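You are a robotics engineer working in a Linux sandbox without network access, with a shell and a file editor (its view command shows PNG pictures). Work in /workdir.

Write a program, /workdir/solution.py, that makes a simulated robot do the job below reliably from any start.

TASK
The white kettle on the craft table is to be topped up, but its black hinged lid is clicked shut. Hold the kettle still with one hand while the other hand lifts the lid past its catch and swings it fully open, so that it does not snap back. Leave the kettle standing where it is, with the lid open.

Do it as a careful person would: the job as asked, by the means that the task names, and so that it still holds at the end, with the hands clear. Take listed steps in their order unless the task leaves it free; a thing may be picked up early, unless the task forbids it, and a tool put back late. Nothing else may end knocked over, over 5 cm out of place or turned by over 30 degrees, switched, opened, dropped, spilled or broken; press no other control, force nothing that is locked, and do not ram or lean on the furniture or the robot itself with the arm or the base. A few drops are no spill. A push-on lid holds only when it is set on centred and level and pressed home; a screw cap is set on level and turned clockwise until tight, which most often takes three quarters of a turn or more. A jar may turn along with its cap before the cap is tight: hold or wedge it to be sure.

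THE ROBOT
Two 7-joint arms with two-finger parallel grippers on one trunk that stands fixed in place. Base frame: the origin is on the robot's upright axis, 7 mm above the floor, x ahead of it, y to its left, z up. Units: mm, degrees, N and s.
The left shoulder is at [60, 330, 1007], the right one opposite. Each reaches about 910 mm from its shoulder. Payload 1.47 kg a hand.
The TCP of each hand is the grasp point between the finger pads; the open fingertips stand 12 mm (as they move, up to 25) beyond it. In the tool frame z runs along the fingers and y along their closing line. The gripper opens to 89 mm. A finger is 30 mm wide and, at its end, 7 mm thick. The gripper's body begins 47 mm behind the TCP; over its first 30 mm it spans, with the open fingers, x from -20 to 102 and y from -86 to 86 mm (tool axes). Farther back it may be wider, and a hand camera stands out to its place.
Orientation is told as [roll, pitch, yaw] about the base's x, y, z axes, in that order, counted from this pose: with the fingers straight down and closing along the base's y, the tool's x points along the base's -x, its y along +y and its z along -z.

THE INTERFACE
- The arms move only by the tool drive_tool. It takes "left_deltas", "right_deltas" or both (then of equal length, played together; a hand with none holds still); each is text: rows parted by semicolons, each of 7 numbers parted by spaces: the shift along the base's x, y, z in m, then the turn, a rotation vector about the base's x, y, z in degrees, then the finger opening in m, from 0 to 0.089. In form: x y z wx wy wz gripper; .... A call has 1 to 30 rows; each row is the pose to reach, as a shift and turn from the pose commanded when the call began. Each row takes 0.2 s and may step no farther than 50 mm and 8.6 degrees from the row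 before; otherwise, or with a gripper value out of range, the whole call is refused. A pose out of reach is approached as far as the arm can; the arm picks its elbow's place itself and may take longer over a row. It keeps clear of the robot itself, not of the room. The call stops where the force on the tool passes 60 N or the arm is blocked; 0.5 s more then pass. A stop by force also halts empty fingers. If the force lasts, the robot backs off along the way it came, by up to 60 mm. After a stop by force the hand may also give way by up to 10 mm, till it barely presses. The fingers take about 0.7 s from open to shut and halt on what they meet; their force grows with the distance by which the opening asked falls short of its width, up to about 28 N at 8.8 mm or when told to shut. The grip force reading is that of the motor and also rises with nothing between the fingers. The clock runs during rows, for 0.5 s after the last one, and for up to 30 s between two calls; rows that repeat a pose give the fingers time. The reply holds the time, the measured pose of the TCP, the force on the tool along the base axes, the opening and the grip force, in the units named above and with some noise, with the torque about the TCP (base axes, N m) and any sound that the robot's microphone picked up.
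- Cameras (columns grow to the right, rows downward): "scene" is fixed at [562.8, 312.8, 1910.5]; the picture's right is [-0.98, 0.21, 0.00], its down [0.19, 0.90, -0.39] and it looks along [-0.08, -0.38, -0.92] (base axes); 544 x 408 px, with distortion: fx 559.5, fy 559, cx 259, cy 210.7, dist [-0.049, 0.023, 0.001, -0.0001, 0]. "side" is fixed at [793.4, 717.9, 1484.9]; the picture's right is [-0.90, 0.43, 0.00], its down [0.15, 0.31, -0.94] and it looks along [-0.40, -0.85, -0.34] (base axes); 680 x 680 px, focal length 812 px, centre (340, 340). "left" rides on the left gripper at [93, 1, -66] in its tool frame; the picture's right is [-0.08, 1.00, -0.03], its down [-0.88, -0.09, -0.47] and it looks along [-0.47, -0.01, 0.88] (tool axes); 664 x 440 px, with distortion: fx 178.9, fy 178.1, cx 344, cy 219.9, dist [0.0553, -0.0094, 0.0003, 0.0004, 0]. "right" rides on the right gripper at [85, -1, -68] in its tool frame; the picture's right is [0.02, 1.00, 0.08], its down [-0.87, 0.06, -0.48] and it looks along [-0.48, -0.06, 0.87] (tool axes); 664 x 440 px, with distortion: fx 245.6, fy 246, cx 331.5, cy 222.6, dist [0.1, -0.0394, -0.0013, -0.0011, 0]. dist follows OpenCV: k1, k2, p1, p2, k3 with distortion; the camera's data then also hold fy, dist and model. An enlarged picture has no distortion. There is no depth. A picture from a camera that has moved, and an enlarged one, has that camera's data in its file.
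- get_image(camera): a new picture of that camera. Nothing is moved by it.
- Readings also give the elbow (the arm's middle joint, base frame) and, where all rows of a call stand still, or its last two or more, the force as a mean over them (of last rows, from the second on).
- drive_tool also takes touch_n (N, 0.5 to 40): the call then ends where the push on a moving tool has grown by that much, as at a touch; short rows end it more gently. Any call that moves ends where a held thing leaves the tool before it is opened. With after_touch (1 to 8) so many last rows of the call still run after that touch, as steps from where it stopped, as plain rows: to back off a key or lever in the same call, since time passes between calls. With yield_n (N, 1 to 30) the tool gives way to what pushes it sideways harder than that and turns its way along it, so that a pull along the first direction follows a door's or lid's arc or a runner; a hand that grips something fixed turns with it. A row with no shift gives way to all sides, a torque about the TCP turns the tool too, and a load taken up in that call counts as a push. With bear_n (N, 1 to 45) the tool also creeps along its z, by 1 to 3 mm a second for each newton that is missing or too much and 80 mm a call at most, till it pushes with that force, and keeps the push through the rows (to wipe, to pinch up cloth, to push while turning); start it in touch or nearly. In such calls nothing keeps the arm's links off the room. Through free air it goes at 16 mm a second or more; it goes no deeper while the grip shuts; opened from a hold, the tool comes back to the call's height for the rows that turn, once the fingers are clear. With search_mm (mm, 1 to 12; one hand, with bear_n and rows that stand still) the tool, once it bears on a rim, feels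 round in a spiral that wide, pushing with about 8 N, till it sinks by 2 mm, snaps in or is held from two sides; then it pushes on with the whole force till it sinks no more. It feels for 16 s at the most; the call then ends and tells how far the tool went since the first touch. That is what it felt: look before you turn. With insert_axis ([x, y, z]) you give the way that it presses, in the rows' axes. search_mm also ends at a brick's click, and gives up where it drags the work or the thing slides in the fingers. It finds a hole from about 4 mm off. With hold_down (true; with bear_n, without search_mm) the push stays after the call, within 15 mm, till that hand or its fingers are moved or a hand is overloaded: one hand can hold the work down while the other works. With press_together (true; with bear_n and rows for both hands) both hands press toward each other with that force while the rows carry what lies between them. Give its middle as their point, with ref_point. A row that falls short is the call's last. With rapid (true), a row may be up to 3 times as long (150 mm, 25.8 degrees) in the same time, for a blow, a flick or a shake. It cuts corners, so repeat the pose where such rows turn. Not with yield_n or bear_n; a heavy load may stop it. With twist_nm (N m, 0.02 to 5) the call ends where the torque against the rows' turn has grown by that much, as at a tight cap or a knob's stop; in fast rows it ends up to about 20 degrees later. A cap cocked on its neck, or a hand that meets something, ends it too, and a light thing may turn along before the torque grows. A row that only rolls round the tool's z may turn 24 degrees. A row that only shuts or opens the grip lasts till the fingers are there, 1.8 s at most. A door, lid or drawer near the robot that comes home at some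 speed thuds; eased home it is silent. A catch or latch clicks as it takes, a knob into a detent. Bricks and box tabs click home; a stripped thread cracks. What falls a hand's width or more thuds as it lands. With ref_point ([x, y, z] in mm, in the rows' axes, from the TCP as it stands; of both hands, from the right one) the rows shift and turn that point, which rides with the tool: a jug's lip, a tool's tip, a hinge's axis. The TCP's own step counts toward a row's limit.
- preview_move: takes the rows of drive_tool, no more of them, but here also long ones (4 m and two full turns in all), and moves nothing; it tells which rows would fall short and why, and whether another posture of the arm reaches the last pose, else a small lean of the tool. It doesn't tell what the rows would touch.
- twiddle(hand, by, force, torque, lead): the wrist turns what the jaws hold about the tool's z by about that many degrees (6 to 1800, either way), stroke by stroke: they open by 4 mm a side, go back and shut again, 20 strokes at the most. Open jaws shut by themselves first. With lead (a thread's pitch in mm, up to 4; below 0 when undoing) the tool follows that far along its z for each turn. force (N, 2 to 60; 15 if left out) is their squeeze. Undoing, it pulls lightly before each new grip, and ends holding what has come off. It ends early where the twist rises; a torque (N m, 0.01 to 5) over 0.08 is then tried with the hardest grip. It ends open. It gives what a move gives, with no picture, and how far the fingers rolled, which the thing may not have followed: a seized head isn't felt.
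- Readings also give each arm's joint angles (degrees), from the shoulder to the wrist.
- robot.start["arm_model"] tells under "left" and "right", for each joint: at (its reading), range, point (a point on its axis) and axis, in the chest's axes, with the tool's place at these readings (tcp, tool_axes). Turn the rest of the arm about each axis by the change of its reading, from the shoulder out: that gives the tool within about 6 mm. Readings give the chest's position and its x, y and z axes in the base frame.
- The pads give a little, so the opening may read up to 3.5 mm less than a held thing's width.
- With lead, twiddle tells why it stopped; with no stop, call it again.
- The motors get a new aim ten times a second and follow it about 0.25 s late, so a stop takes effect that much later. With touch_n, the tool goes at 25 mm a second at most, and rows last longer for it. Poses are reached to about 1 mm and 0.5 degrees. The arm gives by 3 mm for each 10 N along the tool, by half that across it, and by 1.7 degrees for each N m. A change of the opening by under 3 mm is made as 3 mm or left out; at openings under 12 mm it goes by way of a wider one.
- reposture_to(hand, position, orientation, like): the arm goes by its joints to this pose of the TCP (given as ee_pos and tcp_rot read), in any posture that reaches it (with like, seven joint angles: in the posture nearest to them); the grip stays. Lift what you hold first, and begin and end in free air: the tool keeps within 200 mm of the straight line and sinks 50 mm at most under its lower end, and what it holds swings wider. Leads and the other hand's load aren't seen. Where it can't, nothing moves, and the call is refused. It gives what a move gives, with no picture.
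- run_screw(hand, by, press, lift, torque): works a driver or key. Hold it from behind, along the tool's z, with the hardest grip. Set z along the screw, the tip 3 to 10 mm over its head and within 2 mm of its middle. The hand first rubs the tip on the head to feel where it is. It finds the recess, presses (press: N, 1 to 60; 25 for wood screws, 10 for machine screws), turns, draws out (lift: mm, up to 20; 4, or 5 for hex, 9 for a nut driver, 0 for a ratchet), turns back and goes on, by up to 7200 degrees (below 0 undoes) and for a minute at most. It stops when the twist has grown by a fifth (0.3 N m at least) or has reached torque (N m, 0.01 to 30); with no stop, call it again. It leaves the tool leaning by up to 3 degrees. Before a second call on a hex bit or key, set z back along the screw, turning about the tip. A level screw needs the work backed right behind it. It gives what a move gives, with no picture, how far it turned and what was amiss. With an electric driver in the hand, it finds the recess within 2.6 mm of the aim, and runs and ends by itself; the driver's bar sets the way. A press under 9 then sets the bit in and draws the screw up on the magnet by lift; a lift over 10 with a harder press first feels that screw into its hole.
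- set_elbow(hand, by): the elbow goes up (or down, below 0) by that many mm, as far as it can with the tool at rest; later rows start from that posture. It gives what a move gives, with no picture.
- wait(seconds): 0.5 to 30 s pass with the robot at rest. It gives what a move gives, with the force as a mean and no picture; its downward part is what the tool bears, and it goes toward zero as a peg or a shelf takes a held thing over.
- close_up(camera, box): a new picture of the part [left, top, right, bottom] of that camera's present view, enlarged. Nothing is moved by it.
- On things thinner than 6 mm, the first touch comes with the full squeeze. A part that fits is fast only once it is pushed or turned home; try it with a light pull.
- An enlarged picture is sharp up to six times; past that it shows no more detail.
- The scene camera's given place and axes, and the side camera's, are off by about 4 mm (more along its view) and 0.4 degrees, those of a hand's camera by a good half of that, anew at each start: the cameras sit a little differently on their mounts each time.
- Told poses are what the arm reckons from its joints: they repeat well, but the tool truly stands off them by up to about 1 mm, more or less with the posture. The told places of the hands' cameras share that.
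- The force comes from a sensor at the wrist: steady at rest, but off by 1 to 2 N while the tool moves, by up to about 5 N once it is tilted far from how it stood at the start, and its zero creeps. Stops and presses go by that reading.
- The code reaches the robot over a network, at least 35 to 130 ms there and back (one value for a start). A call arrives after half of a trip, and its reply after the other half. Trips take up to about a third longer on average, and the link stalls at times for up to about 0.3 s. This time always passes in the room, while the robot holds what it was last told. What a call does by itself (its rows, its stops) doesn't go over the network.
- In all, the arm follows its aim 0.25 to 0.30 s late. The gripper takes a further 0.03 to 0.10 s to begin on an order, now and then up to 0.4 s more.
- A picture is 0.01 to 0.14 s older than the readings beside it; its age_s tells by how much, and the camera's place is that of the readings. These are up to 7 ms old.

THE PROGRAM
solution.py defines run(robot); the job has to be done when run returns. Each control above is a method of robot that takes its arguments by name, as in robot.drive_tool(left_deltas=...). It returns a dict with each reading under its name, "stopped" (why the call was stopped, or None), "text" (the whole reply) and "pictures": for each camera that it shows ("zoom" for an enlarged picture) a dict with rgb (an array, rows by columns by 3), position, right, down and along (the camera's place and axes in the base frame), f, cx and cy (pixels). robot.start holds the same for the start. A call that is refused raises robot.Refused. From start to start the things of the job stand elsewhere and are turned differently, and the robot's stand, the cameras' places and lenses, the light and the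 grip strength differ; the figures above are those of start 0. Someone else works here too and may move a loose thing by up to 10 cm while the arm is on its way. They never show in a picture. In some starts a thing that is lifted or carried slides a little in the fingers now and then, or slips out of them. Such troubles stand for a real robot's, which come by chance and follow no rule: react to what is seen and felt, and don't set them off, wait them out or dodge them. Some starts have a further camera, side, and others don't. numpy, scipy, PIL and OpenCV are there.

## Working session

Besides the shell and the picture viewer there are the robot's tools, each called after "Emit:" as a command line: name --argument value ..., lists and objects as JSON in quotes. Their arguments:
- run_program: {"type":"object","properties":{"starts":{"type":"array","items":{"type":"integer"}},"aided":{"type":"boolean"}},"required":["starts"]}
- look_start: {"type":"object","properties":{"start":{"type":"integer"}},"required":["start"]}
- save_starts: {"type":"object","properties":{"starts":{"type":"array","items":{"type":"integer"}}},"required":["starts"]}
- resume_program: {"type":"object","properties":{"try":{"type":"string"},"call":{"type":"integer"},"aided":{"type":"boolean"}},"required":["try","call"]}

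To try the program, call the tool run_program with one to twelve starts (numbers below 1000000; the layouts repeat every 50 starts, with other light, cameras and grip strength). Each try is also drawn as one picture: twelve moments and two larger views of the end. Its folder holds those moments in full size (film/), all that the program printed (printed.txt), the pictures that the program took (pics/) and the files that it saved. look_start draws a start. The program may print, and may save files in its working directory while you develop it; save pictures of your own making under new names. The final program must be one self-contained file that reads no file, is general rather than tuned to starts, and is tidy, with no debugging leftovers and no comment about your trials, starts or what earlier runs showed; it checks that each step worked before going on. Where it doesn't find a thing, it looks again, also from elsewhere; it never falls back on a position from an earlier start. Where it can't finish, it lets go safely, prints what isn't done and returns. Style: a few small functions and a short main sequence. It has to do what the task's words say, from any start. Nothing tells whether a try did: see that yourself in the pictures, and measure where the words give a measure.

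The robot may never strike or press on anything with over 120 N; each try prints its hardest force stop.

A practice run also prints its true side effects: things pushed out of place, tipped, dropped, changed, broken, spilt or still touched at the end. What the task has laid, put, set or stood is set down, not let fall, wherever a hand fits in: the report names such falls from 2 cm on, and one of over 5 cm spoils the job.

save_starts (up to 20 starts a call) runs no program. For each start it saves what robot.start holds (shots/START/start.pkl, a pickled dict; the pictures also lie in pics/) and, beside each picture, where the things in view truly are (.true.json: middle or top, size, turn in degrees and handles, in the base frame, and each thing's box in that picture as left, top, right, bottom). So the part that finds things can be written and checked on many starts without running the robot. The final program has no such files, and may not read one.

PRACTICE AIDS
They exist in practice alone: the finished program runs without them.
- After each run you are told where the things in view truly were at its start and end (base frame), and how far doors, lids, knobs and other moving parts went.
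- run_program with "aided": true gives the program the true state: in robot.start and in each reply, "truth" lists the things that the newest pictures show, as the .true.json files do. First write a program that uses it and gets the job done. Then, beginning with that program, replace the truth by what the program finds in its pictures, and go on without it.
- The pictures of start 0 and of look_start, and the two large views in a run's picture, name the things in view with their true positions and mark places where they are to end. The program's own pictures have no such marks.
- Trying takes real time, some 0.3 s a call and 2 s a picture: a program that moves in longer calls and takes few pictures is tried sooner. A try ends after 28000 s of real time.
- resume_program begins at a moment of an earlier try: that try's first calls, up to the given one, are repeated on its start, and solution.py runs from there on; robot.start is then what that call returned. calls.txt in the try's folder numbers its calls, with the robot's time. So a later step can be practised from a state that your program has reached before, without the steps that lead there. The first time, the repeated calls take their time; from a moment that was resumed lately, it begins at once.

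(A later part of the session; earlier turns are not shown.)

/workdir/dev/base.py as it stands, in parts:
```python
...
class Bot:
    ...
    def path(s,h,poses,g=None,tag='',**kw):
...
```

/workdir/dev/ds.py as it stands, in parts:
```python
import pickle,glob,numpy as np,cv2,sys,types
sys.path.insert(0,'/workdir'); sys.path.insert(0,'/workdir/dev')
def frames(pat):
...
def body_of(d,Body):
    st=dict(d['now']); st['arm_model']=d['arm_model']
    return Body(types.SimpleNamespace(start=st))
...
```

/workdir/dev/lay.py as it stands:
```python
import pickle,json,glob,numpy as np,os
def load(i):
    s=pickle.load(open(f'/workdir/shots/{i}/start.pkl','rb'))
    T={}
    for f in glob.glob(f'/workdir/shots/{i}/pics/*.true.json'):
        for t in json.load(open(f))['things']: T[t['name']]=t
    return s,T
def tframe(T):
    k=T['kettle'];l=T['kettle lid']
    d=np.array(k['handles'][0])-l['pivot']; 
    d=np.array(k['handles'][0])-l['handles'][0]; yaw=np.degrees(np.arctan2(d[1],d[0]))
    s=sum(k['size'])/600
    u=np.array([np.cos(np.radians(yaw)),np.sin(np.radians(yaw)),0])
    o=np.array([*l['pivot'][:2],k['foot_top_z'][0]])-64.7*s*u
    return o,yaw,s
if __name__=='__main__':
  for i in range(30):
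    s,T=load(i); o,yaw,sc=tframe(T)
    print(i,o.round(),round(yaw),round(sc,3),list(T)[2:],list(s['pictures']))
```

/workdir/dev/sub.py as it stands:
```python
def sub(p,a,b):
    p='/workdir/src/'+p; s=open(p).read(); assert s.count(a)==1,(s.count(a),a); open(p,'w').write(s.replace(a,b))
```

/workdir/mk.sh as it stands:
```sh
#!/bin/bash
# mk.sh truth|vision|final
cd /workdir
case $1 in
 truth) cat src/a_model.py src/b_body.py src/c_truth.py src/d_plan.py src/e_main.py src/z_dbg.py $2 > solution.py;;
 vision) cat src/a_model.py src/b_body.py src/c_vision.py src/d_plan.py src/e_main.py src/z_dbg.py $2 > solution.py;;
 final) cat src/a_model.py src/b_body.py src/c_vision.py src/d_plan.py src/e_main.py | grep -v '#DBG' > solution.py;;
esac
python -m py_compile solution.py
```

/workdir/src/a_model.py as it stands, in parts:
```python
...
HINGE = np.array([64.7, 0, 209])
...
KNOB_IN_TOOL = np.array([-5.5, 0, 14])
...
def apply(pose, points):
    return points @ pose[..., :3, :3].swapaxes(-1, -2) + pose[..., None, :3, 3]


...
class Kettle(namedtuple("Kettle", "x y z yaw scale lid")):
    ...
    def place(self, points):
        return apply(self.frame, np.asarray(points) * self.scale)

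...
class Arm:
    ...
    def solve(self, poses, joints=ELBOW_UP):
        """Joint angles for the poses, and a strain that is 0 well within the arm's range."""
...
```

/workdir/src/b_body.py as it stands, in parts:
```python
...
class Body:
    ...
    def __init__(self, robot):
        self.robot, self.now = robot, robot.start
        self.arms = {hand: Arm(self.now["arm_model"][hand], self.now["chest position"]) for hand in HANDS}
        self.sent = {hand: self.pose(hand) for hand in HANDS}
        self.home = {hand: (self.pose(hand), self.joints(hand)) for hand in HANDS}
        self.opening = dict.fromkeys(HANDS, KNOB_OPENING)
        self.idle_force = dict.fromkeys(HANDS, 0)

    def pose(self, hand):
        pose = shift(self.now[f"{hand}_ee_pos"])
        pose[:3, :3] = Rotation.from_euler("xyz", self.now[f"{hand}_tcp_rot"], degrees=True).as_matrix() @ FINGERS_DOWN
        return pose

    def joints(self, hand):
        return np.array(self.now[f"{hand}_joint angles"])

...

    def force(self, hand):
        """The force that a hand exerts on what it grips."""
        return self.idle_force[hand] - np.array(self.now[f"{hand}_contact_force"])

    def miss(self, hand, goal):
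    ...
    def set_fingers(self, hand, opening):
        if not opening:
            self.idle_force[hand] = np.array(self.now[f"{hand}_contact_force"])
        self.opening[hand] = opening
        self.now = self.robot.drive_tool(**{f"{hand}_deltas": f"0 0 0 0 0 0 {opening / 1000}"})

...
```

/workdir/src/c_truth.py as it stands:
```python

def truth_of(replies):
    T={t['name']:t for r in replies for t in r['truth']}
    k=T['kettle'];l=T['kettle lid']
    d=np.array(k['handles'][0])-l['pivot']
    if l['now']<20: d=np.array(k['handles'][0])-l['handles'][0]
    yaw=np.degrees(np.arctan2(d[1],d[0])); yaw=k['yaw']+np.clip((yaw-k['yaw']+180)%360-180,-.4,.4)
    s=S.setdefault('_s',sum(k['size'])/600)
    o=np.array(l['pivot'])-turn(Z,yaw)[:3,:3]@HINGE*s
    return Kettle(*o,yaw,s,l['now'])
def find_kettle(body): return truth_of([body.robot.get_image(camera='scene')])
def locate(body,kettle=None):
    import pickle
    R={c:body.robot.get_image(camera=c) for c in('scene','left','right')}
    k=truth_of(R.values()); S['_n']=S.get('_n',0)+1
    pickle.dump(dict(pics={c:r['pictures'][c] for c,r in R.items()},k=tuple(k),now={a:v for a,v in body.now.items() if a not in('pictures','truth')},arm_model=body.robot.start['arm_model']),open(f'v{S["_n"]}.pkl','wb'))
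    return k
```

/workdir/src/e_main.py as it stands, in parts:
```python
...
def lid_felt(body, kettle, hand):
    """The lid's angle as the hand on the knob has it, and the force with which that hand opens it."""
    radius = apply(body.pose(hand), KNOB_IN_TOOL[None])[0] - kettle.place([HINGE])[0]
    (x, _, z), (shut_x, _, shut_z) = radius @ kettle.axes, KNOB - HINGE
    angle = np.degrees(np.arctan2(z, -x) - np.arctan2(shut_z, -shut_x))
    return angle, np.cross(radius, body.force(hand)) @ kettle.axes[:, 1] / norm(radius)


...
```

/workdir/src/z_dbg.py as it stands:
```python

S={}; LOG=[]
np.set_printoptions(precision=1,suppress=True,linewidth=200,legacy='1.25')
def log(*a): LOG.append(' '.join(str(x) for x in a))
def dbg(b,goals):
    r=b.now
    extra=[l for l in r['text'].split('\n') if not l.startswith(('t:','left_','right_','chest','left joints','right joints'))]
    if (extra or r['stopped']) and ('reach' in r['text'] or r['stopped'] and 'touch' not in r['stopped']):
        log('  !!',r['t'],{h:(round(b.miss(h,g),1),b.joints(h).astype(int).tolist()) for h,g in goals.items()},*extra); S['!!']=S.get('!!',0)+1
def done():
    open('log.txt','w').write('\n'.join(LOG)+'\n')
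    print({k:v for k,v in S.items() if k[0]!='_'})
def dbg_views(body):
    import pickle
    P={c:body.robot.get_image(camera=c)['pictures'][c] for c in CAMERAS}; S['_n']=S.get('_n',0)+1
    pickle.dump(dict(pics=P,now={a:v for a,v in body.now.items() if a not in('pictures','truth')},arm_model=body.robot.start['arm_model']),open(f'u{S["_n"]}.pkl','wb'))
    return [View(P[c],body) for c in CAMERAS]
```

Emit:
run_program --starts '[51,53,54,57,59,60,63,64,71,75,76,58]'

```text
start 51: the program ran to its end; ended at 91 s after 70 calls; force stops 0; side effects: none; picture: runs/031_start51/film.png
truly, at the start (base frame, mm): kettle middle [588.0, 293.0, 1023.0], turned 101.0 degrees; kettle lid middle [593.0, 264.0, 1129.0], turned to -0.0 degrees (shut 0.0, open 82.0)
truly, at the end (base frame, mm): kettle middle [584.0, 298.0, 1023.0], turned 103.0 degrees; kettle lid middle [579.0, 320.0, 1190.0], turned to 82.0 degrees (shut 0.0, open 82.0); kettle switch middle [679.0, 345.0, 942.0], turned to 0.0 degrees (shut 0.0, open 14.0); wide flat glue brush middle [846.0, 153.0, 926.0], turned 10.0 degrees; short speckled paper offcut middle [840.0, 604.0, 919.0], its own corners [[894.0, 580.0, 919.0], [805.0, 628.0, 919.0], [787.0, 625.0, 919.0], [888.0, 569.0, 919.0]], 100% lying open
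truly, parts that move: kettle lid turns from 0 (shut) to 82 (open) degrees: -0 at the start, -0 to 82 on the way, 82 at the end; kettle switch turns from 0 (shut) to 14 (open) degrees: -0 at the start, -0 to -0 on the way, 0 at the end
The kettle stands with its lid fully open.
{'see': [86, 84, 58, 54, 67, 73], 'pv': 2, 'plan': ['r[-10 40 90][210 65 65]c23'], 'w': [13.1, 25.3], '!!': 1, 'touch': -5.8, 'str': 39, 'tau': 1.04, 'stop': 86, 'lid': 82.3}

start 53: the program ran to its end; ended at 199 s after 150 calls; force stops 0; side effects: none; picture: runs/031_start53/film.png
truly, at the start (base frame, mm): kettle middle [726.0, -165.0, 920.0], turned -39.0 degrees; kettle lid middle [706.0, -148.0, 1016.0], turned to -0.0 degrees (shut 0.0, open 82.0)
truly, at the end (base frame, mm): kettle middle [726.0, -165.0, 920.0], turned -39.0 degrees; kettle lid middle [742.0, -177.0, 1071.0], turned to 82.0 degrees (shut 0.0, open 82.0); kettle switch middle [685.0, -250.0, 848.0], turned to 0.0 degrees (shut 0.0, open 14.0); dark blue felt squeegee middle [898.0, -238.0, 829.0], turned -92.0 degrees; round paint brush middle [969.0, -156.0, 834.0], turned -10.0 degrees; heat tool switch middle [1056.0, -419.0, 881.0], slid to 0.0 (shut 0.0, open 9.0); heat tool plug middle [948.0, -614.0, 896.0], turned -175.0 degrees; craft heat tool middle [1034.0, -421.0, 852.0], turned -175.0 degrees; wide flat glue brush middle [913.0, 65.0, 833.0], turned 46.0 degrees; steel teaspoon middle [1045.0, -129.0, 895.0], turned -107.0 degrees
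truly, parts that move: kettle lid turns from 0 (shut) to 82 (open) degrees: -0 at the start, -0 to 82 on the way, 82 at the end; kettle switch turns from 0 (shut) to 14 (open) degrees: 0 at the start, 0 to 0 on the way, 0 at the end; heat tool switch slides from 0 (shut) to 9 (open) mm: 0 at the start, 0 to 0 on the way, 0 at the end
This attempt failed: the catch did not give with this hold
This attempt failed: the catch did not give with this hold
The kettle stands with its lid fully open.
{'see': [84, 84, 77, 77, 84, 82, 78, 77, 85, 83, 76, 77, 82, 85], 'pv': 6, 'plan': ['l[-20 30 90][105 20 20]c49', 'l[-20 30 90][105 20 20]c149', 'l[-20 30 90][105 20 20]c249'], 'w': [10.8, 22.4, 11.2, 22.4, 9.9, 22.4], '!!': 3, 'touch': -2.3, 'str': 38, 'tau': 0.75, 'stop': 78, 'lid': 82.2}

start 54: the program ran to its end; ended at 75 s after 64 calls; force stops 0; side effects: none; picture: runs/031_start54/film.png
truly, at the start (base frame, mm): kettle middle [732.0, -146.0, 938.0], turned -88.0 degrees; kettle lid middle [731.0, -119.0, 1036.0], turned to -0.0 degrees (shut 0.0, open 82.0)
truly, at the end (base frame, mm): kettle middle [732.0, -146.0, 938.0], turned -88.0 degrees; kettle lid middle [734.0, -167.0, 1092.0], turned to 81.9 degrees (shut 0.0, open 82.0); kettle switch middle [640.0, -173.0, 864.0], turned to 0.0 degrees (shut 0.0, open 14.0); dark blue felt squeegee middle [889.0, -212.0, 846.0], turned -94.0 degrees; wide flat glue brush middle [847.0, 175.0, 849.0], turned 0.0 degrees; round paint brush middle [942.0, -144.0, 850.0], turned -12.0 degrees; heat tool switch middle [1021.0, -415.0, 898.0], slid to 0.0 (shut 0.0, open 9.0); craft heat tool middle [999.0, -416.0, 868.0], turned -177.0 degrees; heat tool plug middle [905.0, -609.0, 913.0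], turned -177.0 degrees; paint stir stick middle [989.0, -46.0, 845.0], turned -93.0 degrees; steel teaspoon middle [1045.0, -146.0, 912.0], turned -109.0 degrees; white tea mug middle [1067.0, -129.0, 900.0], turned -95.0 degrees; clear glue cup middle [1084.0, -7.0, 873.0], turned -54.0 degrees
truly, parts that move: kettle lid turns from 0 (shut) to 82 (open) degrees: -0 at the start, -0 to 82 on the way, 81.9 at the end; kettle switch turns from 0 (shut) to 14 (open) degrees: -0 at the start, -0 to -0 on the way, 0 at the end; heat tool switch slides from 0 (shut) to 9 (open) mm: 0 at the start, 0 to 0 on the way, 0 at the end
The kettle stands with its lid fully open.
{'see': [90, 84, 60, 61, 78, 79], 'pv': 2, 'plan': ['l[ 10 40 -90][150 50 50]c23'], 'w': [15.1, 22.8], '!!': 1, 'touch': -1.7, 'str': 39, 'tau': 0.64, 'stop': 84, 'lid': 83.1}

start 57: the program ran to its end; ended at 85 s after 63 calls; force stops 0; side effects: none; picture: runs/031_start57/film.png
truly, at the start (base frame, mm): kettle middle [679.0, -161.0, 1024.0], turned 138.0 degrees; kettle lid middle [701.0, -182.0, 1132.0], turned to -0.0 degrees (shut 0.0, open 82.0)
truly, at the end (base frame, mm): kettle middle [680.0, -158.0, 1024.0], turned 139.0 degrees; kettle lid middle [662.0, -143.0, 1194.0], turned to 81.7 degrees (shut 0.0, open 82.0); kettle switch middle [730.0, -63.0, 942.0], turned to 0.0 degrees (shut 0.0, open 14.0)
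truly, parts that move: kettle lid turns from 0 (shut) to 82 (open) degrees: -0 at the start, -0 to 82 on the way, 81.7 at the end; kettle switch turns from 0 (shut) to 14 (open) degrees: -0 at the start, -0 to -0 on the way, 0 at the end
The kettle stands with its lid fully open.
{'see': [85, 86, 83, 80, 78, 80], 'pv': 2, 'plan': ['l[245  5 36][300 20 20]c0'], 'w': [46.4, 25.2], '!!': 1, 'touch': -5.4, 'str': 39, 'tau': 1.62, 'stop': 82, 'lid': 81.5}

start 59: the program ran to its end; ended at 77 s after 63 calls; force stops 0; side effects: none; picture: runs/031_start59/film.png
truly, at the start (base frame, mm): kettle middle [732.0, -197.0, 930.0], turned -92.0 degrees; kettle lid middle [734.0, -170.0, 1027.0], turned to -0.0 degrees (shut 0.0, open 82.0)
truly, at the end (base frame, mm): kettle middle [733.0, -196.0, 930.0], turned -92.0 degrees; kettle lid middle [733.0, -217.0, 1082.0], turned to 81.8 degrees (shut 0.0, open 82.0); kettle switch middle [639.0, -217.0, 857.0], turned to 0.0 degrees (shut 0.0, open 14.0); dark blue felt squeegee middle [915.0, -273.0, 838.0], turned -157.0 degrees; wide flat glue brush middle [860.0, 96.0, 842.0], turned 54.0 degrees; round paint brush middle [957.0, -192.0, 843.0], turned -15.0 degrees; heat tool switch middle [1022.0, -464.0, 890.0], slid to 0.0 (shut 0.0, open 9.0); heat tool plug middle [897.0, -651.0, 905.0], turned -179.0 degrees; craft heat tool middle [1000.0, -464.0, 860.0], turned -179.0 degrees; paint stir stick middle [1053.0, -105.0, 837.0], turned -110.0 degrees; steel teaspoon middle [1073.0, -203.0, 904.0], turned -103.0 degrees
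truly, parts that move: kettle lid turns from 0 (shut) to 82 (open) degrees: -0 at the start, -0 to 82 on the way, 81.8 at the end; kettle switch turns from 0 (shut) to 14 (open) degrees: -0 at the start, -0 to -0 on the way, 0 at the end; heat tool switch slides from 0 (shut) to 9 (open) mm: 0 at the start, 0 to 0 on the way, 0 at the end
The kettle stands with its lid fully open.
{'see': [91, 86, 74, 72, 73, 76], 'pv': 2, 'plan': ['l[ 10 40 -90][150 50 50]c23'], 'w': [13.6, 22.8], '!!': 1, 'touch': -2.3, 'str': 40, 'tau': 0.38, 'stop': 84, 'lid': 83.6}

start 60: the program ran to its end; ended at 74 s after 60 calls; force stops 0; side effects: none; picture: runs/031_start60/film.png
truly, at the start (base frame, mm): kettle middle [675.0, -174.0, 899.0], turned -33.0 degrees; kettle lid middle [653.0, -159.0, 993.0], turned to -0.0 degrees (shut 0.0, open 82.0)
truly, at the end (base frame, mm): kettle middle [675.0, -176.0, 899.0], turned -34.0 degrees; kettle lid middle [692.0, -187.0, 1047.0], turned to 81.8 degrees (shut 0.0, open 82.0); kettle switch middle [644.0, -264.0, 828.0], turned to 0.0 degrees (shut 0.0, open 14.0); dark blue felt squeegee middle [908.0, -303.0, 809.0], turned -97.0 degrees; round paint brush middle [964.0, -230.0, 814.0], turned -14.0 degrees; heat tool switch middle [1034.0, -492.0, 860.0], slid to 0.0 (shut 0.0, open 8.0); craft heat tool middle [1013.0, -493.0, 831.0], turned -178.0 degrees
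truly, parts that move: kettle lid turns from 0 (shut) to 82 (open) degrees: -0 at the start, -0 to 82 on the way, 81.8 at the end; kettle switch turns from 0 (shut) to 14 (open) degrees: -0 at the start, -0 to -0 on the way, 0 at the end; heat tool switch slides from 0 (shut) to 8 (open) mm: 0 at the start, 0 to 0 on the way, 0 at the end
The kettle stands with its lid fully open.
{'see': [85, 85, 82, 82, 82, 85], 'pv': 2, 'plan': ['l[-20 30 -90][105 20 20]c50'], 'w': [12.0, 22.0], '!!': 1, 'touch': -2.7, 'str': 38, 'tau': 1.24, 'stop': 82, 'lid': 79.0}

start 63: the program ran to its end; ended at 85 s after 62 calls; force stops 0; side effects: none; picture: runs/031_start63/film.png
truly, at the start (base frame, mm): kettle middle [662.0, -122.0, 909.0], turned 155.0 degrees; kettle lid middle [686.0, -134.0, 1005.0], turned to -0.0 degrees (shut 0.0, open 82.0)
truly, at the end (base frame, mm): kettle middle [661.0, -122.0, 909.0], turned 155.0 degrees; kettle lid middle [642.0, -114.0, 1059.0], turned to 81.9 degrees (shut 0.0, open 82.0); kettle switch middle [678.0, -30.0, 837.0], turned to 0.0 degrees (shut 0.0, open 14.0); wide flat glue brush middle [787.0, 106.0, 822.0], turned -22.0 degrees
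truly, parts that move: kettle lid turns from 0 (shut) to 82 (open) degrees: -0 at the start, -0 to 82 on the way, 81.9 at the end; kettle switch turns from 0 (shut) to 14 (open) degrees: -0 at the start, -0 to -0 on the way, 0 at the end; heat tool switch slides from 0 (shut) to 9 (open) mm: 0 at the start, 0 to 0 on the way, 0 at the end
The kettle stands with its lid fully open.
{'see': [86, 85, 77, 72, 73, 73], 'pv': 2, 'plan': ['l[115  5 -36][165 65 80]c5'], 'w': [42.8, 22.4], '!!': 1, 'touch': -3.3, 'str': 43, 'tau': 0.72, 'stop': 84, 'lid': 81.4}

start 64: the program ran to its end; ended at 141 s after 107 calls; force stops 0; side effects: none; picture: runs/031_start64/film.png
truly, at the start (base frame, mm): kettle middle [649.0, 18.0, 895.0], turned 121.0 degrees; kettle lid middle [663.0, -5.0, 989.0], turned to -0.0 degrees (shut 0.0, open 82.0)
truly, at the end (base frame, mm): kettle middle [652.0, 21.0, 895.0], turned 123.0 degrees; kettle lid middle [641.0, 37.0, 1042.0], turned to 82.0 degrees (shut 0.0, open 82.0); kettle switch middle [715.0, 89.0, 824.0], turned to 0.0 degrees (shut 0.0, open 14.0)
truly, parts that move: kettle lid turns from 0 (shut) to 82 (open) degrees: -0 at the start, -0 to 82 on the way, 82 at the end; kettle switch turns from 0 (shut) to 14 (open) degrees: -0 at the start, -0 to -0 on the way, 0 at the end
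This attempt failed: the catch did not give with this hold
The kettle stands with its lid fully open.
{'see': [88, 87, 78, 73, 85, 85, 82, 79, 84, 87], 'pv': 5, 'plan': ['l[125  5 -36][285 50 50]c0', 'l[245 20 36][330 20 20]c16'], 'w': [44.0, 22.0, 42.9, 22.0], '!!': 3, 'touch': 0.0, 'str': 41, 'tau': 0.54, 'stop': 82, 'lid': 78.9}

start 71: the program ran to its end; ended at 84 s after 66 calls; force stops 0; side effects: none; picture: runs/031_start71/film.png
truly, at the start (base frame, mm): kettle middle [651.0, 64.0, 913.0], turned -156.0 degrees; kettle lid middle [676.0, 74.0, 1009.0], turned to -0.0 degrees (shut 0.0, open 82.0)
truly, at the end (base frame, mm): kettle middle [649.0, 64.0, 913.0], turned -156.0 degrees; kettle lid middle [631.0, 55.0, 1063.0], turned to 81.7 degrees (shut 0.0, open 82.0); kettle switch middle [591.0, 138.0, 841.0], turned to 0.0 degrees (shut 0.0, open 14.0)
truly, parts that move: kettle lid turns from 0 (shut) to 82 (open) degrees: -0 at the start, -0 to 82 on the way, 81.7 at the end; kettle switch turns from 0 (shut) to 14 (open) degrees: -0 at the start, -0 to -0 on the way, 0 at the end
The kettle stands with its lid fully open.
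{'see': [84, 86, 73, 76, 79, 77], 'pv': 2, 'plan': ['r[245  5 36][180 65 80]c5'], 'w': [42.8, 22.3], '!!': 1, 'touch': -5.0, 'str': 42, 'tau': 1.28, 'stop': 84, 'lid': 82.0}

start 75: the program ran to its end; ended at 77 s after 58 calls; force stops 0; side effects: none; picture: runs/031_start75/film.png
truly, at the start (base frame, mm): kettle middle [653.0, 49.0, 995.0], turned -111.0 degrees; kettle lid middle [664.0, 76.0, 1099.0], turned to -0.0 degrees (shut 0.0, open 82.0)
truly, at the end (base frame, mm): kettle middle [652.0, 46.0, 995.0], turned -111.0 degrees; kettle lid middle [645.0, 25.0, 1159.0], turned to 82.0 degrees (shut 0.0, open 82.0); kettle switch middle [550.0, 58.0, 917.0], turned to 0.0 degrees (shut 0.0, open 14.0)
truly, parts that move: kettle lid turns from 0 (shut) to 82 (open) degrees: -0 at the start, -0 to 82 on the way, 82 at the end; kettle switch turns from 0 (shut) to 14 (open) degrees: -0 at the start, -0 to -0 on the way, 0 at the end
The kettle stands with its lid fully open.
{'see': [84, 84, 80, 78, 78, 82], 'pv': 2, 'plan': ['r[ 95 20 -36][45 35 35]c3'], 'w': [43.9, 24.4], '!!': 1, 'touch': -4.0, 'str': 41, 'tau': 0.88, 'stop': 84, 'lid': 81.5}

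start 76: the program ran to its end; ended at 85 s after 67 calls; force stops 0; side effects: none; picture: runs/031_start76/film.png
truly, at the start (base frame, mm): kettle middle [659.0, 74.0, 929.0], turned -104.0 degrees; kettle lid middle [666.0, 100.0, 1027.0], turned to -0.0 degrees (shut 0.0, open 82.0)
truly, at the end (base frame, mm): kettle middle [658.0, 69.0, 929.0], turned -105.0 degrees; kettle lid middle [654.0, 48.0, 1083.0], turned to 82.0 degrees (shut 0.0, open 82.0); kettle switch middle [562.0, 70.0, 855.0], turned to 0.0 degrees (shut 0.0, open 14.0)
truly, parts that move: kettle lid turns from 0 (shut) to 82 (open) degrees: -0 at the start, -0 to 82 on the way, 82 at the end; kettle switch turns from 0 (shut) to 14 (open) degrees: -0 at the start, -0 to -0 on the way, 0 at the end
The kettle stands with its lid fully open.
{'see': [82, 86, 81, 83, 77, 82], 'pv': 2, 'plan': ['r[105 20 -36][30 35 35]c4'], 'w': [42.8, 22.8], '!!': 1, 'touch': -3.3, 'str': 41, 'tau': 1.23, 'stop': 86, 'lid': 79.1}

start 58: the program ran to its end; ended at 72 s after 61 calls; force stops 0; side effects: none; picture: runs/031_start58/film.png
truly, at the start (base frame, mm): kettle middle [634.0, -214.0, 921.0], turned -109.0 degrees; kettle lid middle [643.0, -188.0, 1018.0], turned to -0.0 degrees (shut 0.0, open 82.0)
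truly, at the end (base frame, mm): kettle middle [635.0, -214.0, 921.0], turned -109.0 degrees; kettle lid middle [629.0, -234.0, 1073.0], turned to 81.9 degrees (shut 0.0, open 82.0); kettle switch middle [540.0, -206.0, 849.0], turned to 0.0 degrees (shut 0.0, open 14.0); wide flat glue brush middle [912.0, 69.0, 833.0], turned 17.0 degrees; dark blue felt squeegee middle [900.0, -291.0, 830.0], turned -151.0 degrees; heat tool plug middle [862.0, -661.0, 896.0], turned 178.0 degrees; round paint brush middle [941.0, -207.0, 835.0], turned -18.0 degrees
truly, parts that move: kettle lid turns from 0 (shut) to 82 (open) degrees: -0 at the start, -0 to 82 on the way, 81.9 at the end; kettle switch turns from 0 (shut) to 14 (open) degrees: -0 at the start, -0 to -0 on the way, 0 at the end
The kettle stands with its lid fully open.
{'see': [85, 82, 73, 70, 74, 76], 'pv': 3, 'plan': ['l[ 20 30 -90][165 65 65]c24'], 'w': [12.4, 22.8], '!!': 1, 'touch': -5.3, 'str': 40, 'tau': 1.04, 'stop': 84, 'lid': 78.5}
```

```bash
cd /workdir && for s in 53 64; do echo == $s; grep -E '^( u|grip| s 7)' runs/031_start$s/log.txt | cut -c1-170; done; echo; grep -vE '^(posture|side)' runs/031_start51/log.txt | cut -c1-170
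```

```text
== 53
grip left 10.8 25.8 [-0.2 -0.7  1.2]
grip right 22.4 26.1 [-0.1 -3.3 -1. ]
 u [ 0.4 -0.3  2.3] 0.0 [ 0.2 -0. ] [1.7 0.3 4.8] ang 0.1 push 5.1 H [-1.5 -1.6] [-0.7  0. ] [-0.1  0.  -1.5] 22.4 10.3
 u [ 0.5 -0.5  3.6] 0.0 [0.1 0.1] [ 1.5 -0.9  9.3] ang 0.1 push 9.3 H [-2.2 -3.4] [-0.8 -0.1] [-2.5  0.4 -3.8] 22.4 10.3
 u [ 0.9 -0.   3.9] 0.0 [0.5 0.8] [3.  1.3 9.6] ang 0.7 push 10.1 H [-2.2 -5.1] [-0.8 -0.1] [-2.   0.2 -6.3] 22.4 10.3
 u [ 1.  -0.6  5.2] 0.0 [1.9 5.3] [ 0.1 -0.7  4.3] ang 4.3 push 4.0 H [-2.8 -6.5] [-0.9 -0.1] [-3.9 -0.3 -7.5] 22.4 10.3
 u [ 2.6 -0.3  8.2] 0.0 [1.9 5.9] [ 1.7 -0.2  6.8] ang 4.7 push 6.9 H [-2.7 -8.1] [-0.9 -0.2] [-3.2 -0.5 -9.7] 22.4 10.3
 u [ 3.8 -0.3 11.2] 0.0 [3.2 9.8] [ 2.3 -0.2  6.1] ang 7.8 push 6.5 H [-3.2 -9.7] [-0.9 -0.2] [ -4.2   0.2 -11.4] 22.4 10.3
 u [ 5.  -0.2 14.2] 0.0 [ 5.1 14. ] [3.1 1.8 5.1] ang 11.3 push 6.0 H [ -3.6 -11.3] [-0.9 -0.3] [ -4.1   0.1 -12.6] 22.4 9.9
grip left 11.2 25.8 [-0.8  0.8  1.8]
grip right 22.4 26.0 [-0.4 -4.7 -1.2]
 u [ 1.2 -0.2  2.2] 0.0 [0.5 0.3] [-1.3  0.5  3.5] ang 0.3 push 2.9 H [-1.8 -1.7] [-0.1  0.2] [-2.2  0.5 -1.4] 22.4 10.8
 u [ 2.6 -0.4  4. ] 0.0 [1.1 1.3] [1.5 1.6 6.8] ang 1.2 push 6.9 H [-1.6 -3.6] [-0.1  0.2] [-0.3  0.2 -4.4] 22.4 10.8
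 u [ 3.1 -1.1  5.4] 0.0 [2.  4.3] [ 2.  -0.8  6. ] ang 3.6 push 6.3 H [-2.6 -5. ] [-0.2  0.1] [-3.9  0.4 -5. ] 22.4 10.8
 u [ 3.6 -0.7  8.4] 0.0 [2.8 6.3] [ 1.1 -1.8  6.5] ang 5.2 push 6.4 H [-2.3 -7. ] [-0.3  0.1] [-1.3 -0.2 -7.8] 22.4 10.8
 u [ 4.8  0.1 11.4] 0.0 [ 4.6 10.4] [2.7 1.9 4.7] ang 8.7 push 5.4 H [-3.4 -8.5] [-0.4 -0. ] [-6.4  0.3 -9. ] 22.4 10.8
grip left 9.9 25.6 [-0.1 -1.1  2. ]
grip right 22.4 26.2 [-0.3 -5.2 -0.9]
 u [ 0.5 -0.4  2.2] 0.0 [-0.2  0.4] [2.6 0.5 3.7] ang 0.3 push 4.3 H [-1.3 -1.6] [-1.   0.3] [-1.2 -0.3 -2.8] 22.4 9.9
 u [ 0.2 -0.6  3.9] 0.0 [-0.1  0.9] [ 0.6 -1.3  6.9] ang 0.6 push 6.7 H [-1.6 -2.9] [-1.1  0.3] [-1.8  0.8 -4.9] 22.4 9.9
 u [1.1 0.  5.3] 0.0 [1.  3.7] [ 0.8 -0.9  6.9] ang 2.9 push 6.7 H [-1.9 -4. ] [-1.   0.3] [-1.9  0.4 -6.4] 22.4 9.9
 u [2.1 0.4 7.8] 0.0 [2.4 6.8] [2.5 1.8 5.6] ang 5.5 push 6.1 H [-2.4 -5.4] [-1.   0.3] [-3.8  0.  -7.2] 22.4 9.9
 u [ 2.7 -0.4 10.8] 0.0 [2.8 9.3] [-0.1 -1.3  6.3] ang 7.4 push 5.7 H [-2.4 -7.2] [-1.3  0.2] [-2.   0.1 -9.9] 22.4 9.9
 u [ 4.7  0.2 13.8] 0.0 [ 5.2 13.1] [1.3 0.3 4.7] ang 10.7 push 4.8 H [-3.5 -8.7] [-1.1  0.2] [ -4.7  -0.6 -10.6] 22.0 9.7
 s 74 -5.9 [-2.6 -2.1 -5.7] [ 0.  -0.  -0.1] [ 4.3  0.4 -4.9] 22.4
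 s 76 -5.4 [-3.  -1.3 -5.2] [ 0.  -0.  -0.1] [ 3.8  0.4 -4.8] 22.4
 s 78 -2.7 [-3.4 -1.1 -2.6] [ 0.  -0.  -0.1] [ 3.2  0.4 -4.5] 22.4
== 64
grip left 44.0 27.0 [ 1.  -1.3  0. ]
grip right 22.0 28.3 [-1.8 -1.5  1.9]
 u [-0.5 -0.7  2.8] -0.5 [-0.1  0.2] [ 0.  -0.9  3.3] ang 0.1 push 3.1 H [ 0.1 -1.7] [ 0.2 -0. ] [-1.9 -1.3 -3.5] 22.0 42.5
 u [-0.5 -0.3  4.7] -0.9 [0.4 1.4] [-0.1 -1.3  7.9] ang 1.1 push 7.4 H [ 1.  -2.7] [-0. -0.] [ 0.6  0.9 -4.1] 22.0 42.5
 u [-0.5  0.3  5.7] -1.5 [0.7 3.8] [-2.2 -0.9  5.7] ang 2.9 push 4.6 H [ 0.7 -4.2] [-0.4  0.4] [-0.3 -0.4 -7.1] 22.0 42.5
 u [0.5 0.7 8.7] -2.5 [0.9 5.8] [-0.3  3.   7.8] ang 4.4 push 7.1 H [ 0.9 -5.2] [-0.5  0.6] [-1.5 -1.1 -8. ] 22.0 42.5
 u [ 0.6 -0.6 11.7] -3.5 [1.3 8.6] [-1.6 -0.5  8.2] ang 6.5 push 6.8 H [ 1.6 -6.7] [-1.3  0.9] [ 1.6 -0.1 -9.8] 22.0 42.9
 u [ 1.3 -0.4 14.7] -4.7 [ 1.8 12.4] [-1.4 -1.   7.6] ang 9.2 push 6.1 H [ 0.9 -8.2] [-1.6  1.4] [  0.2  -1.3 -13.3] 22.0 42.9
grip left 42.9 27.0 [-0.5 -1.1  0.2]
grip right 22.0 27.3 [-0.1  2.2  1.8]
 u [-0.  -0.3  2.3] -0.5 [-0.2  0.7] [-0.2  0.4  3.8] ang 0.5 push 3.5 H [ 0.5 -1.6] [-1.1  0.2] [-0.1  0.8 -2.5] 22.0 40.5
 u [ 0.1 -0.5  4. ] -1.4 [0.2 2.4] [-1.  -0.8  6. ] ang 1.8 push 5.3 H [ 0.6 -3. ] [-1.2  0.4] [-1.1  0.2 -5.5] 22.0 40.5
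 u [ 0.5 -0.1  5.8] -2.4 [0.4 5.3] [-0.6 -0.9  6. ] ang 4.0 push 5.4 H [ 1.1 -3.9] [-1.4  1. ] [ 0.2  0.9 -6.5] 22.0 40.7
 u [0.7 0.3 8.7] -3.6 [0.4 7.3] [-0.4  0.6  5.3] ang 5.4 push 4.7 H [ 1.  -5.2] [-2.   1.6] [-0.   0.7 -8.7] 22.0 40.7
 u [ 0.9  0.  11.7] -4.8 [ 0.9 10.8] [-0.5 -0.2  4.9] ang 8.0 push 4.2 H [ 1.  -6.3] [-2.3  2.6] [ -0.4   0.7 -10.5] 22.0 40.7
 s 74 0.2 [-5.1 -1.5  0.1] [-0.1  0.2 -0.9] [-0.3  1.  -4.5] 22.0
 s 76 0.0 [-5.1 -1.5 -0. ] [-0.1  0.1 -1.8] [ 0.2  2.1 -4.3] 22.0
 s 78 0.2 [ 0.5 -0.5  0.2] [-0.1  0.1 -2.6] [-1.4  1.1 -4. ] 22.0

seen [598.2 259.3 912.6 101.1   1.    0. ] 1.0200986990930698 [79.1 86.5 93.2  0. ] [79.9 88.4 93.5 11.5]
seen [593.4 260.1 917.7 101.5   1.    0. ] 1.0115725711078534 [81.7 79.  91.3  0. ] [53.5 77.4 91.8 12.4]
seen [592.6 260.5 918.4 102.2   1.    0. ] 1.0118147965234192 [86.4  0.  87.5  0. ] [45.4  1.3 85.6  6.6]
grip right 13.1 27.7 [1.9 1.  2.6]
seen [592.7 260.  918.5 103.3   1.    0. ] 1.0116090151042434 [83.9  0.  77.   0. ] [37.4  0.  77.   2.9]
  !! 48.0 {'left': (4.2, [107, -41, -72, 92, -33, 76, -14])} stopped in row 23 (left hand): the force on the tool changed by as much as was asked; the commanded pose now 
grip left 25.3 27.9 [0.1 1.1 3.2]
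 u [ 1.1 -0.4  2.3] 0.0 [ 0.9 -0.3] [-0.2 -2.5  4.8] ang 0.0 push 4.5 H [-1.7 -1.7] [-2.4  2.1] [ 0.1  0.7 -3.1] 25.3 10.2
 u [2.  0.7 3.6] 0.0 [1.4 0. ] [1.8 0.8 8.4] ang 0.3 push 8.6 H [-2.6 -2.8] [-2.6  2.3] [-0.7 -0.3 -4.2] 25.3 9.9
 u [2.3 0.4 4.3] 0.0 [1.3 0.1] [ 2.  -0.5 11.6] ang 0.4 push 11.7 H [-3.4 -4.3] [-3.   2.6] [-1.4  0.5 -6.2] 25.3 9.9
 u [2.8 0.6 4.7] 0.0 [1.4 0. ] [ 2.8  0.5 12.3] ang 0.3 push 12.6 H [-4.1 -5.7] [-3.2  2.6] [-1.5 -0.6 -7.1] 25.3 9.6
 u [3.2 0.4 5.9] 0.0 [4.  7.4] [-0.6 -1.   0.2] ang 5.8 push -0.1 H [-5.2 -7.6] [-4.3  2.1] [-1.7  0.1 -8.5] 25.3 9.3
 u [2.5 0.8 8.9] 0.0 [3.9 7.3] [-2.2  1.   2.7] ang 5.7 push 1.6 H [-3.3 -9.7] [-4.3  2.1] [  1.8  -3.4 -10.8] 25.3 9.3
 u [ 2.8  0.4 11.9] 0.0 [4.8 9.5] [-3.2  0.5  4.2] ang 7.4 push 2.5 H [ -3.5 -11.6] [-4.4  2. ] [  0.3   1.9 -12.5] 25.3 9.0
 s 12 -1.3 [-2.8  1.6 -1.2] [0. 0. 0.] [ 5.8 -4.1 -3.8] 25.3
 s 24 -0.3 [-3.2  2.3 -0.3] [0. 0. 0.] [ 5.5 -4.2 -3.6] 25.3
 s 36 0.3 [-2.7  5.1  0.3] [-0.  0. -0.] [ 4.3 -3.  -3.7] 25.3
 s 48 0.5 [-3.5  5.3  0.6] [-0.  0. -0.] [ 3.  -2.  -3.8] 25.3
 s 60 0.0 [-2.8  4.2  0. ] [-0.   0.1 -0.2] [ 2.6 -1.5 -3.8] 25.3
 s 74 -0.7 [-3.7  4.1 -0.7] [-0.   0.1 -0.2] [ 1.8 -1.  -3.9] 25.0
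 s 76 -1.2 [-3.8  3.  -1.2] [-0.   0.1 -0.5] [ 1.4 -0.5 -3.7] 25.0
 s 78 -1.1 [-1.1  4.5 -1.1] [-0.   0.1 -0.8] [ 1.5 -0.3 -4.1] 25.0
 s 80 -0.8 [-1.1  4.3 -0.8] [-0.   0.1 -0.8] [ 1.4 -0.5 -3.9] 25.0
 s 82 -1.0 [-0.8  3.9 -1. ] [-0.   0.1 -0.8] [ 1.3 -0.5 -4. ] 25.0
 s 84 1.3 [-0.9  4.7  1.3] [-0.   0.1 -0.8] [ 0.9 -1.  -4.3] 25.0
 s 86 3.6 [1.  4.6 3.7] [-0.   0.1 -0.8] [-0.2 -1.  -4.9] 25.0
seen [590.5 265.2 918.3 102.5   1.   82.3] 1.0114586513735648 [74.1 37.5 85.9  0. ] [73.2 42.3 85.9 78.9]
seen [590.3 265.6 918.2 102.5   1.   83.2] 1.0111032348256088 [64.1 38.8 95.7  0. ] [76.8 47.4 95.8 81.9]
```

```bash
cd /workdir && python - <<'E'
import sys; sys.path.insert(0,'/workdir/dev')
from sub import sub
sub('z_dbg.py','''    r=b.now
''','''    r=b.now
    log('   raw',r['t'],*[f"{h[0]} {b.pose(h)[:3,3]} goal {g[2,3]:.1f} F {np.array(r[h+'_contact_force'])} T {np.array(r[h+'_ft_torque'])*10}" for h,g in goals.items()],'STOP' if r['stopped'] else '')
''')
sub('z_dbg.py',"'touch' not in r['stopped']","'as much as' not in r['text']")
E
./mk.sh vision && echo ok
```

```text
ok
```

Emit:
run_program --starts '[53,64]' --aided true

```text
start 53: the program ran to its end; ended at 293 s after 214 calls; force stops 0; side effects: none; picture: runs/032_start53/film.png
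truly, at the start (base frame, mm): kettle middle [726.0, -165.0, 920.0], turned -39.0 degrees; kettle lid middle [706.0, -148.0, 1016.0], turned to -0.0 degrees (shut 0.0, open 82.0)
truly, at the end (base frame, mm): kettle middle [725.0, -164.0, 920.0], turned -39.0 degrees; kettle lid middle [741.0, -177.0, 1071.0], turned to 81.9 degrees (shut 0.0, open 82.0); kettle switch middle [684.0, -250.0, 848.0], turned to 0.0 degrees (shut 0.0, open 14.0); dark blue felt squeegee middle [898.0, -238.0, 829.0], turned -92.0 degrees; round paint brush middle [969.0, -156.0, 834.0], turned -10.0 degrees; heat tool switch middle [1056.0, -419.0, 881.0], slid to 0.0 (shut 0.0, open 9.0); heat tool plug middle [948.0, -614.0, 896.0], turned -175.0 degrees; craft heat tool middle [1034.0, -421.0, 852.0], turned -175.0 degrees; wide flat glue brush middle [913.0, 65.0, 833.0], turned 46.0 degrees; steel teaspoon middle [1045.0, -129.0, 895.0], turned -107.0 degrees
truly, parts that move: kettle lid turns from 0 (shut) to 82 (open) degrees: -0 at the start, -0 to 82 on the way, 81.9 at the end; kettle switch turns from 0 (shut) to 14 (open) degrees: 0 at the start, 0 to 0 on the way, 0 at the end; heat tool switch slides from 0 (shut) to 9 (open) mm: 0 at the start, 0 to 0 on the way, 0 at the end
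This attempt failed: an arm could not get where it had to
This attempt failed: the catch did not give with this hold
This attempt failed: the catch did not give with this hold
This attempt failed: the catch did not give with this hold
The kettle stands with its lid fully open.
{'see': [84, 83, 84, 82, 75, 77, 84, 82, 75, 76, 85, 83, 76, 77, 86, 84, 76, 77, 82, 86], 'pv': 10, 'plan': ['l[-20 30 90][105 20 20]c49', 'l[-20 30 90][105 20 20]c149', 'l[-20 30 90][105 20 20]c249', 'l[-20 30 90][105 20 20]c349', 'l[-20 30 90][105 20 20]c449'], '!!': 2, 'w': [10.8, 22.4, 10.8, 22.4, 10.3, 22.4, 10.8, 22.4], 'touch': -2.3, 'str': 43, 'tau': 0.61, 'stop': 80, 'lid': 82.4}

start 64: the program ran to its end; ended at 147 s after 109 calls; force stops 0; side effects: none; picture: runs/032_start64/film.png
truly, at the start (base frame, mm): kettle middle [649.0, 18.0, 895.0], turned 121.0 degrees; kettle lid middle [663.0, -5.0, 989.0], turned to -0.0 degrees (shut 0.0, open 82.0)
truly, at the end (base frame, mm): kettle middle [650.0, 21.0, 895.0], turned 123.0 degrees; kettle lid middle [639.0, 38.0, 1042.0], turned to 82.0 degrees (shut 0.0, open 82.0); kettle switch middle [714.0, 88.0, 824.0], turned to 0.0 degrees (shut 0.0, open 14.0)
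truly, parts that move: kettle lid turns from 0 (shut) to 82 (open) degrees: -0 at the start, -0 to 82 on the way, 82 at the end; kettle switch turns from 0 (shut) to 14 (open) degrees: -0 at the start, -0 to -0 on the way, 0 at the end
This attempt failed: the catch did not give with this hold
The kettle stands with its lid fully open.
{'see': [88, 87, 82, 76, 86, 85, 82, 80, 85, 85], 'pv': 5, 'plan': ['l[125  5 -36][270 50 50]c0', 'l[245 20 36][330 20 20]c15'], 'w': [43.6, 22.0, 42.5, 22.0], 'touch': -0.6, 'str': 41, 'tau': 0.54, '!!': 1, 'stop': 84, 'lid': 78.5}
```

```bash
cd /workdir && for s in 53 64; do echo == $s; grep -v '^ u' runs/032_start$s/log.txt | grep -m1 -B4 -A11 '^grip right' | cut -c1-92; done
```

```text
== 53
posture right [  55   32  -74  105  103   88 -111] [  53   29  -71  105  100   84 -111] 
   raw 57.6 r [ 687.9 -146.1 1057.1] goal 1057.5 F [-0.1  0.5  0. ] T [ 0.3  0.1 -0.5] 
   raw 62.1 r [ 687.8 -146.2 1045.9] goal 1040.5 F [-0.2  0.9  1.2] T [-0.1  0.2 -0.3] STOP
   raw 63.3 r [ 688.6 -146.2 1048. ] goal 1047.9 F [0.  0.7 0.3] T [-0.3  0.4 -0.4] 
grip right 22.4 26.2 [-0.5 -3.1 -1.3]
   raw 65.6 r [ 689.4 -146.9 1048.1] goal 1047.9 F [0.7 0.7 0.7] T [-0.7  0.6 -1.2] 
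   raw 66.4 r [ 689.4 -146.7 1048.1] goal 1050.3 F [-3.6  0.6 -2.2] T [-0.4 -0.4 -2.2] l [ 6
   raw 67.1 r [ 689.2 -146.6 1048.2] goal 1052.6 F [ 1.   1.6 -8.4] T [-0.4  0.4 -0.1] l [ 6
   raw 67.9 r [ 690.6 -147.9 1053.5] goal 1053.2 F [-1.3  0.7 -4.3] T [0.6 3.2 0.3] l [ 640.
   raw 68.6 r [ 690.7 -147.9 1053.8] goal 1056.2 F [-2.4  1.8 -5. ] T [ 1.5  4.2 -1.1] l [ 6
   raw 69.4 r [ 691.5 -148.6 1057.7] goal 1059.2 F [ 0.2  1.6 -6.6] T [ 1.6  4.3 -1. ] l [ 6
   raw 70.2 r [ 693.  -149.6 1061.4] goal 1062.2 F [-0.8  1.7 -5.1] T [ 1.3  4.5 -0.5] l [ 6
   raw 71.5 r [ 690.7 -148.  1055.2] goal 1047.9 F [-1.9  0.5  7.9] T [-2.2 -4.5 -1. ] l [ 6
   raw 72.3 l [ 640.9  -92.6 1021.7] goal 1021.2 F [-0.2  1.2  0. ] T [-5.5  0.3  1.7] 
   raw 74.8 r [ 677.3 -172.3 1057.5] goal 1065.1 F [0.  0.6 0.2] T [ 0.1  0.4 -0.2] 
   raw 76.6 r [ 639.4 -263.6 1073.3] goal 1072.2 F [0.2 0.7 0.2] T [ 0.   0.5 -0.2] 
== 64
posture right [ 93  40 -86 101  69  47 -46] [ 93  37 -84 102  66  45 -44] 
   raw 36.7 r [ 667.6  -21.4 1032.8] goal 1032.5 F [ 0.3 -0.4  0.8] T [0.  1.2 0.6] 
   raw 40.4 r [ 667.2  -19.8 1022.9] goal 1015.5 F [ 0.3 -0.3  1. ] T [0.4 0.8 0.5] STOP
   raw 41.6 r [ 667.3  -19.6 1025. ] goal 1024.9 F [-0.1 -0.3  0.9] T [0.  0.5 0.3] 
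grip right 22.0 27.8 [-2.2 -1.8  1.1]
   raw 44.2 r [ 667.5  -20.7 1026.4] goal 1025.8 F [ 1.2 -0.7  3.1] T [5.  2.9 0.1] 
   raw 45.4 r [ 667.7  -20.7 1026.4] goal 1026.7 F [-2.  -0.2  1.1] T [4.4 2.7 0.3] 
   raw 46.2 r [ 667.6  -20.7 1026.6] goal 1029.0 F [ 0.6 -0.7 -5.1] T [3.8 2.1 0.6] l [606.3
   raw 47.1 r [ 667.7  -20.2 1027.5] goal 1029.7 F [-1.3 -0.9 -5.9] T [-0.4  0.2  1.1] l [60
   raw 47.9 r [ 667.   -19.7 1029.8] goal 1031.1 F [-0.3  1.8 -4.7] T [-2.8 -1.2  1. ] l [60
   raw 48.9 r [ 667.1  -19.6 1031.8] goal 1034.1 F [-1.1  1.1 -7.7] T [-4.2 -1.3  1.7] l [60
   raw 49.7 r [ 667.6  -18.9 1035.1] goal 1037.0 F [-0.6  0.6 -7.3] T [-3.8 -0.9  1.5] l [60
   raw 50.5 r [ 666.6  -18.3 1038.3] goal 1040.0 F [ 1.   1.8 -7.4] T [-3.5 -1.4  1.2] l [60
   raw 52.0 r [ 668.1  -18.8 1035.2] goal 1026.7 F [-4.3  2.7  6.7] T [5.4 4.1 1. ] l [606.5
   raw 52.8 l [606.6  95.6 898.9] goal 899.6 F [ 1.  -4.4  2.4] T [ 2.1 -9.1  1.1] 
   raw 56.0 r [ 652.1  -31.7 1049.4] goal 1058.3 F [ 0.2 -0.6  1.2] T [0.2 1.4 0.6] 
```

```bash
cd /workdir && grep -B7 -A3 '!!' runs/032_start53/log.txt | cut -c1-290 | head -24; python - <<'E'
import sys; sys.path.insert(0,'/workdir/dev')
from sub import sub
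sub('b_body.py','''    def force(self, hand):
        """The force that a hand exerts on what it grips."""
        return self.idle_force[hand] - np.array(self.now[f"{hand}_contact_force"])
''','''    def load(self, hand):
        return np.array([self.now[f"{hand}_contact_force"], self.now[f"{hand}_ft_torque"]])

    def force(self, hand):
        """The force that a hand exerts on what it grips."""
        return (self.idle_load[hand] - self.load(hand))[0]

    def moment(self, hand, about):
        """The moment, in N mm, that a hand exerts about a point of what it grips."""
        force, torque = self.idle_load[hand] - self.load(hand)
        return np.cross(self.pose(hand)[:3, 3] - about, force) + 1000 * torque
''')
sub('b_body.py','self.idle_force = dict','self.idle_load = dict')
sub('b_body.py','self.idle_force[hand] = np.array(self.now[f"{hand}_contact_force"])','self.idle_load[hand] = self.load(hand)')
sub('e_main.py','''    radius = apply(body.pose(hand), KNOB_IN_TOOL[None])[0] - kettle.place([HINGE])[0]
''','''    hinge = kettle.place([HINGE])[0]
    radius = apply(body.pose(hand), KNOB_IN_TOOL[None])[0] - hinge
''')
sub('e_main.py','np.cross(radius, body.force(hand)) @','body.moment(hand, hinge) @')
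E
```

```text
seen [ 696.7 -143.6  837.7  321.1    0.9    0. ] 0.9071445986569234 [82.9 78.1 90.   0. ] [80.  66.  90.2 15. ]
posture left [ 11  14   0  89  63  62 -90] [ 13  14  -3  89  64  63 -90] 
posture right [  7  -8 -23 114  60  65 -96] [ 10  -8 -25 114  60  65 -96] 
seen [ 701.6 -146.   829.9  320.6    0.9    0. ] 0.9137821577832793 [77.8 80.3 89.8  0. ] [49.4 80.5 89.7 11. ]
   raw 15.8 l [ 595.9  -20.4 1104.3] goal 1104.1 F [-0.4  0.7 -0.1] T [-0.5 -0.4  0.5] r [ 655.7 -218.  1103.8] goal 1103.1 F [-0.2  0.6  0.4] T [-0.3  0.4 -0.5] 
   raw 16.6 l [ 596.2  -20.1 1104.1] goal 1073.8 F [-0.6  0.4  0.1] T [-0.1 -0.3  0.9] 
  !! 16.6 {'left': (30.3, [22, 3, 7, 111, 71, 26, -176])} left hand out of reach, approached as far as the arm can: row 1 (row 1: joint 7 at its end (1 is at the shoulder); short by 16.0 mm and 0.0 degrees)
   raw 17.3 l [ 596.2  -20.1 1104.2] goal 1073.8 F [-0.3  0.3 -0.2] T [-0.4 -0.4  0.6] 
  !! 17.3 {'left': (30.4, [22, 3, 7, 111, 71, 26, -176])} left hand out of reach, approached as far as the arm can: row 1 (row 1: joint 7 at its end (1 is at the shoulder); short by 15.0 mm and 0.0 degrees)
   raw 20.6 l [ 596.   -19.6 1256.7] goal 1256.3 F [-0.3  0.2 -0.3] T [-0.6 -0.4  0.7] r [ 655.1 -218.4 1357.5] goal 1357.5 F [-0.4  0.5  0.4] T [-0.1  0.1 -0.9] 
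posture left [  31   -1    8   75    0  106 -140] [  26   -1   12   75    0  106 -140] 
posture right [  50  -22   -8   72   -4  129 -139] [  49  -22   -7   72   -3  129 -139] 
```

```bash
cd /workdir && ./mk.sh vision && cd dev && python - <<'E'
from ds import *
E=[]
for r in sorted(glob.glob('/workdir/runs/03[01]_*')):
    a,b=[pickle.load(open(f'{r}/{n}.pkl','rb')) for n in (('v1','v2') if '030' in r else ('u2','u3'))]
    A,B=body_of(a,V.Body),body_of(b,V.Body)
    for h in V.HANDS:
        arm=A.arms[h]; j1,s1=arm.solve(B.pose(h)[None]); j2,s2=arm.solve(B.pose(h)[None],A.joints(h))
        e1,e2=abs(j1[0]-B.joints(h)),abs(j2[0]-B.joints(h)); E.append([e1,e2])
        if max(e1[4:].max(),e2[4:].max())>30 or abs(B.joints(h)[6])>150: print(r[-2:],h,B.joints(h).astype(int),j1[0].astype(int),j2[0].astype(int),s1,s2)
print(np.median(E,0),np.percentile(E,90,axis=0))
E
```

```text
t0 right [ 24  17  58  90 -74  92  12] [ 19  21  68  90 -78  96  13] [-48 -24 106  93 -38  66  -2] [0.] [0.]
17 right [ 84  82 -36  47 130 -74 -24] [-60 -69 112 104 -34  46 157] [   0   38   73  160  165  103 -165] [0.] [6361.7]
29 right [ 47  37  20  92  84 -69 -21] [-69 -24 112 116 -76  34 155] [-76 -59 107  83 165 -32 -63] [0.] [0.1]
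53 left [ -37   14   74  114   61   13 -175] [ 132  -33  -94  120   -1    3 -127] [  18    5   11  112   77   24 -165] [0.] [934.3]
57 left [ 58  35  13  88 -90  93  86] [  32   45   52   89 -112  111   83] [  66   68    7   39   87  -85 -107] [0.] [477.3]
75 right [-49 -57  84 130 -16  18  47] [-16   9  72 123 -90  69  86] [-53 -89  82 126  55  30  -3] [0.] [1.2]
76 right [-59 -55 101 139  30 -15   2] [-60 -66  82 134 -55 -17  83] [ 36  26  22 123  67 -63 -71] [9.7] [36.8]
[[10.3  0.5 15.3  0.4  5.5  2.6  1.9]
 [ 1.7  0.2  2.3  0.1  0.8  0.4  0.3]] [[27.3 11.5 24.7  3.1 39.6  9.2 25.9]
 [24.3 33.2 30.3  3.4 35.1 16.2 22.7]]
```

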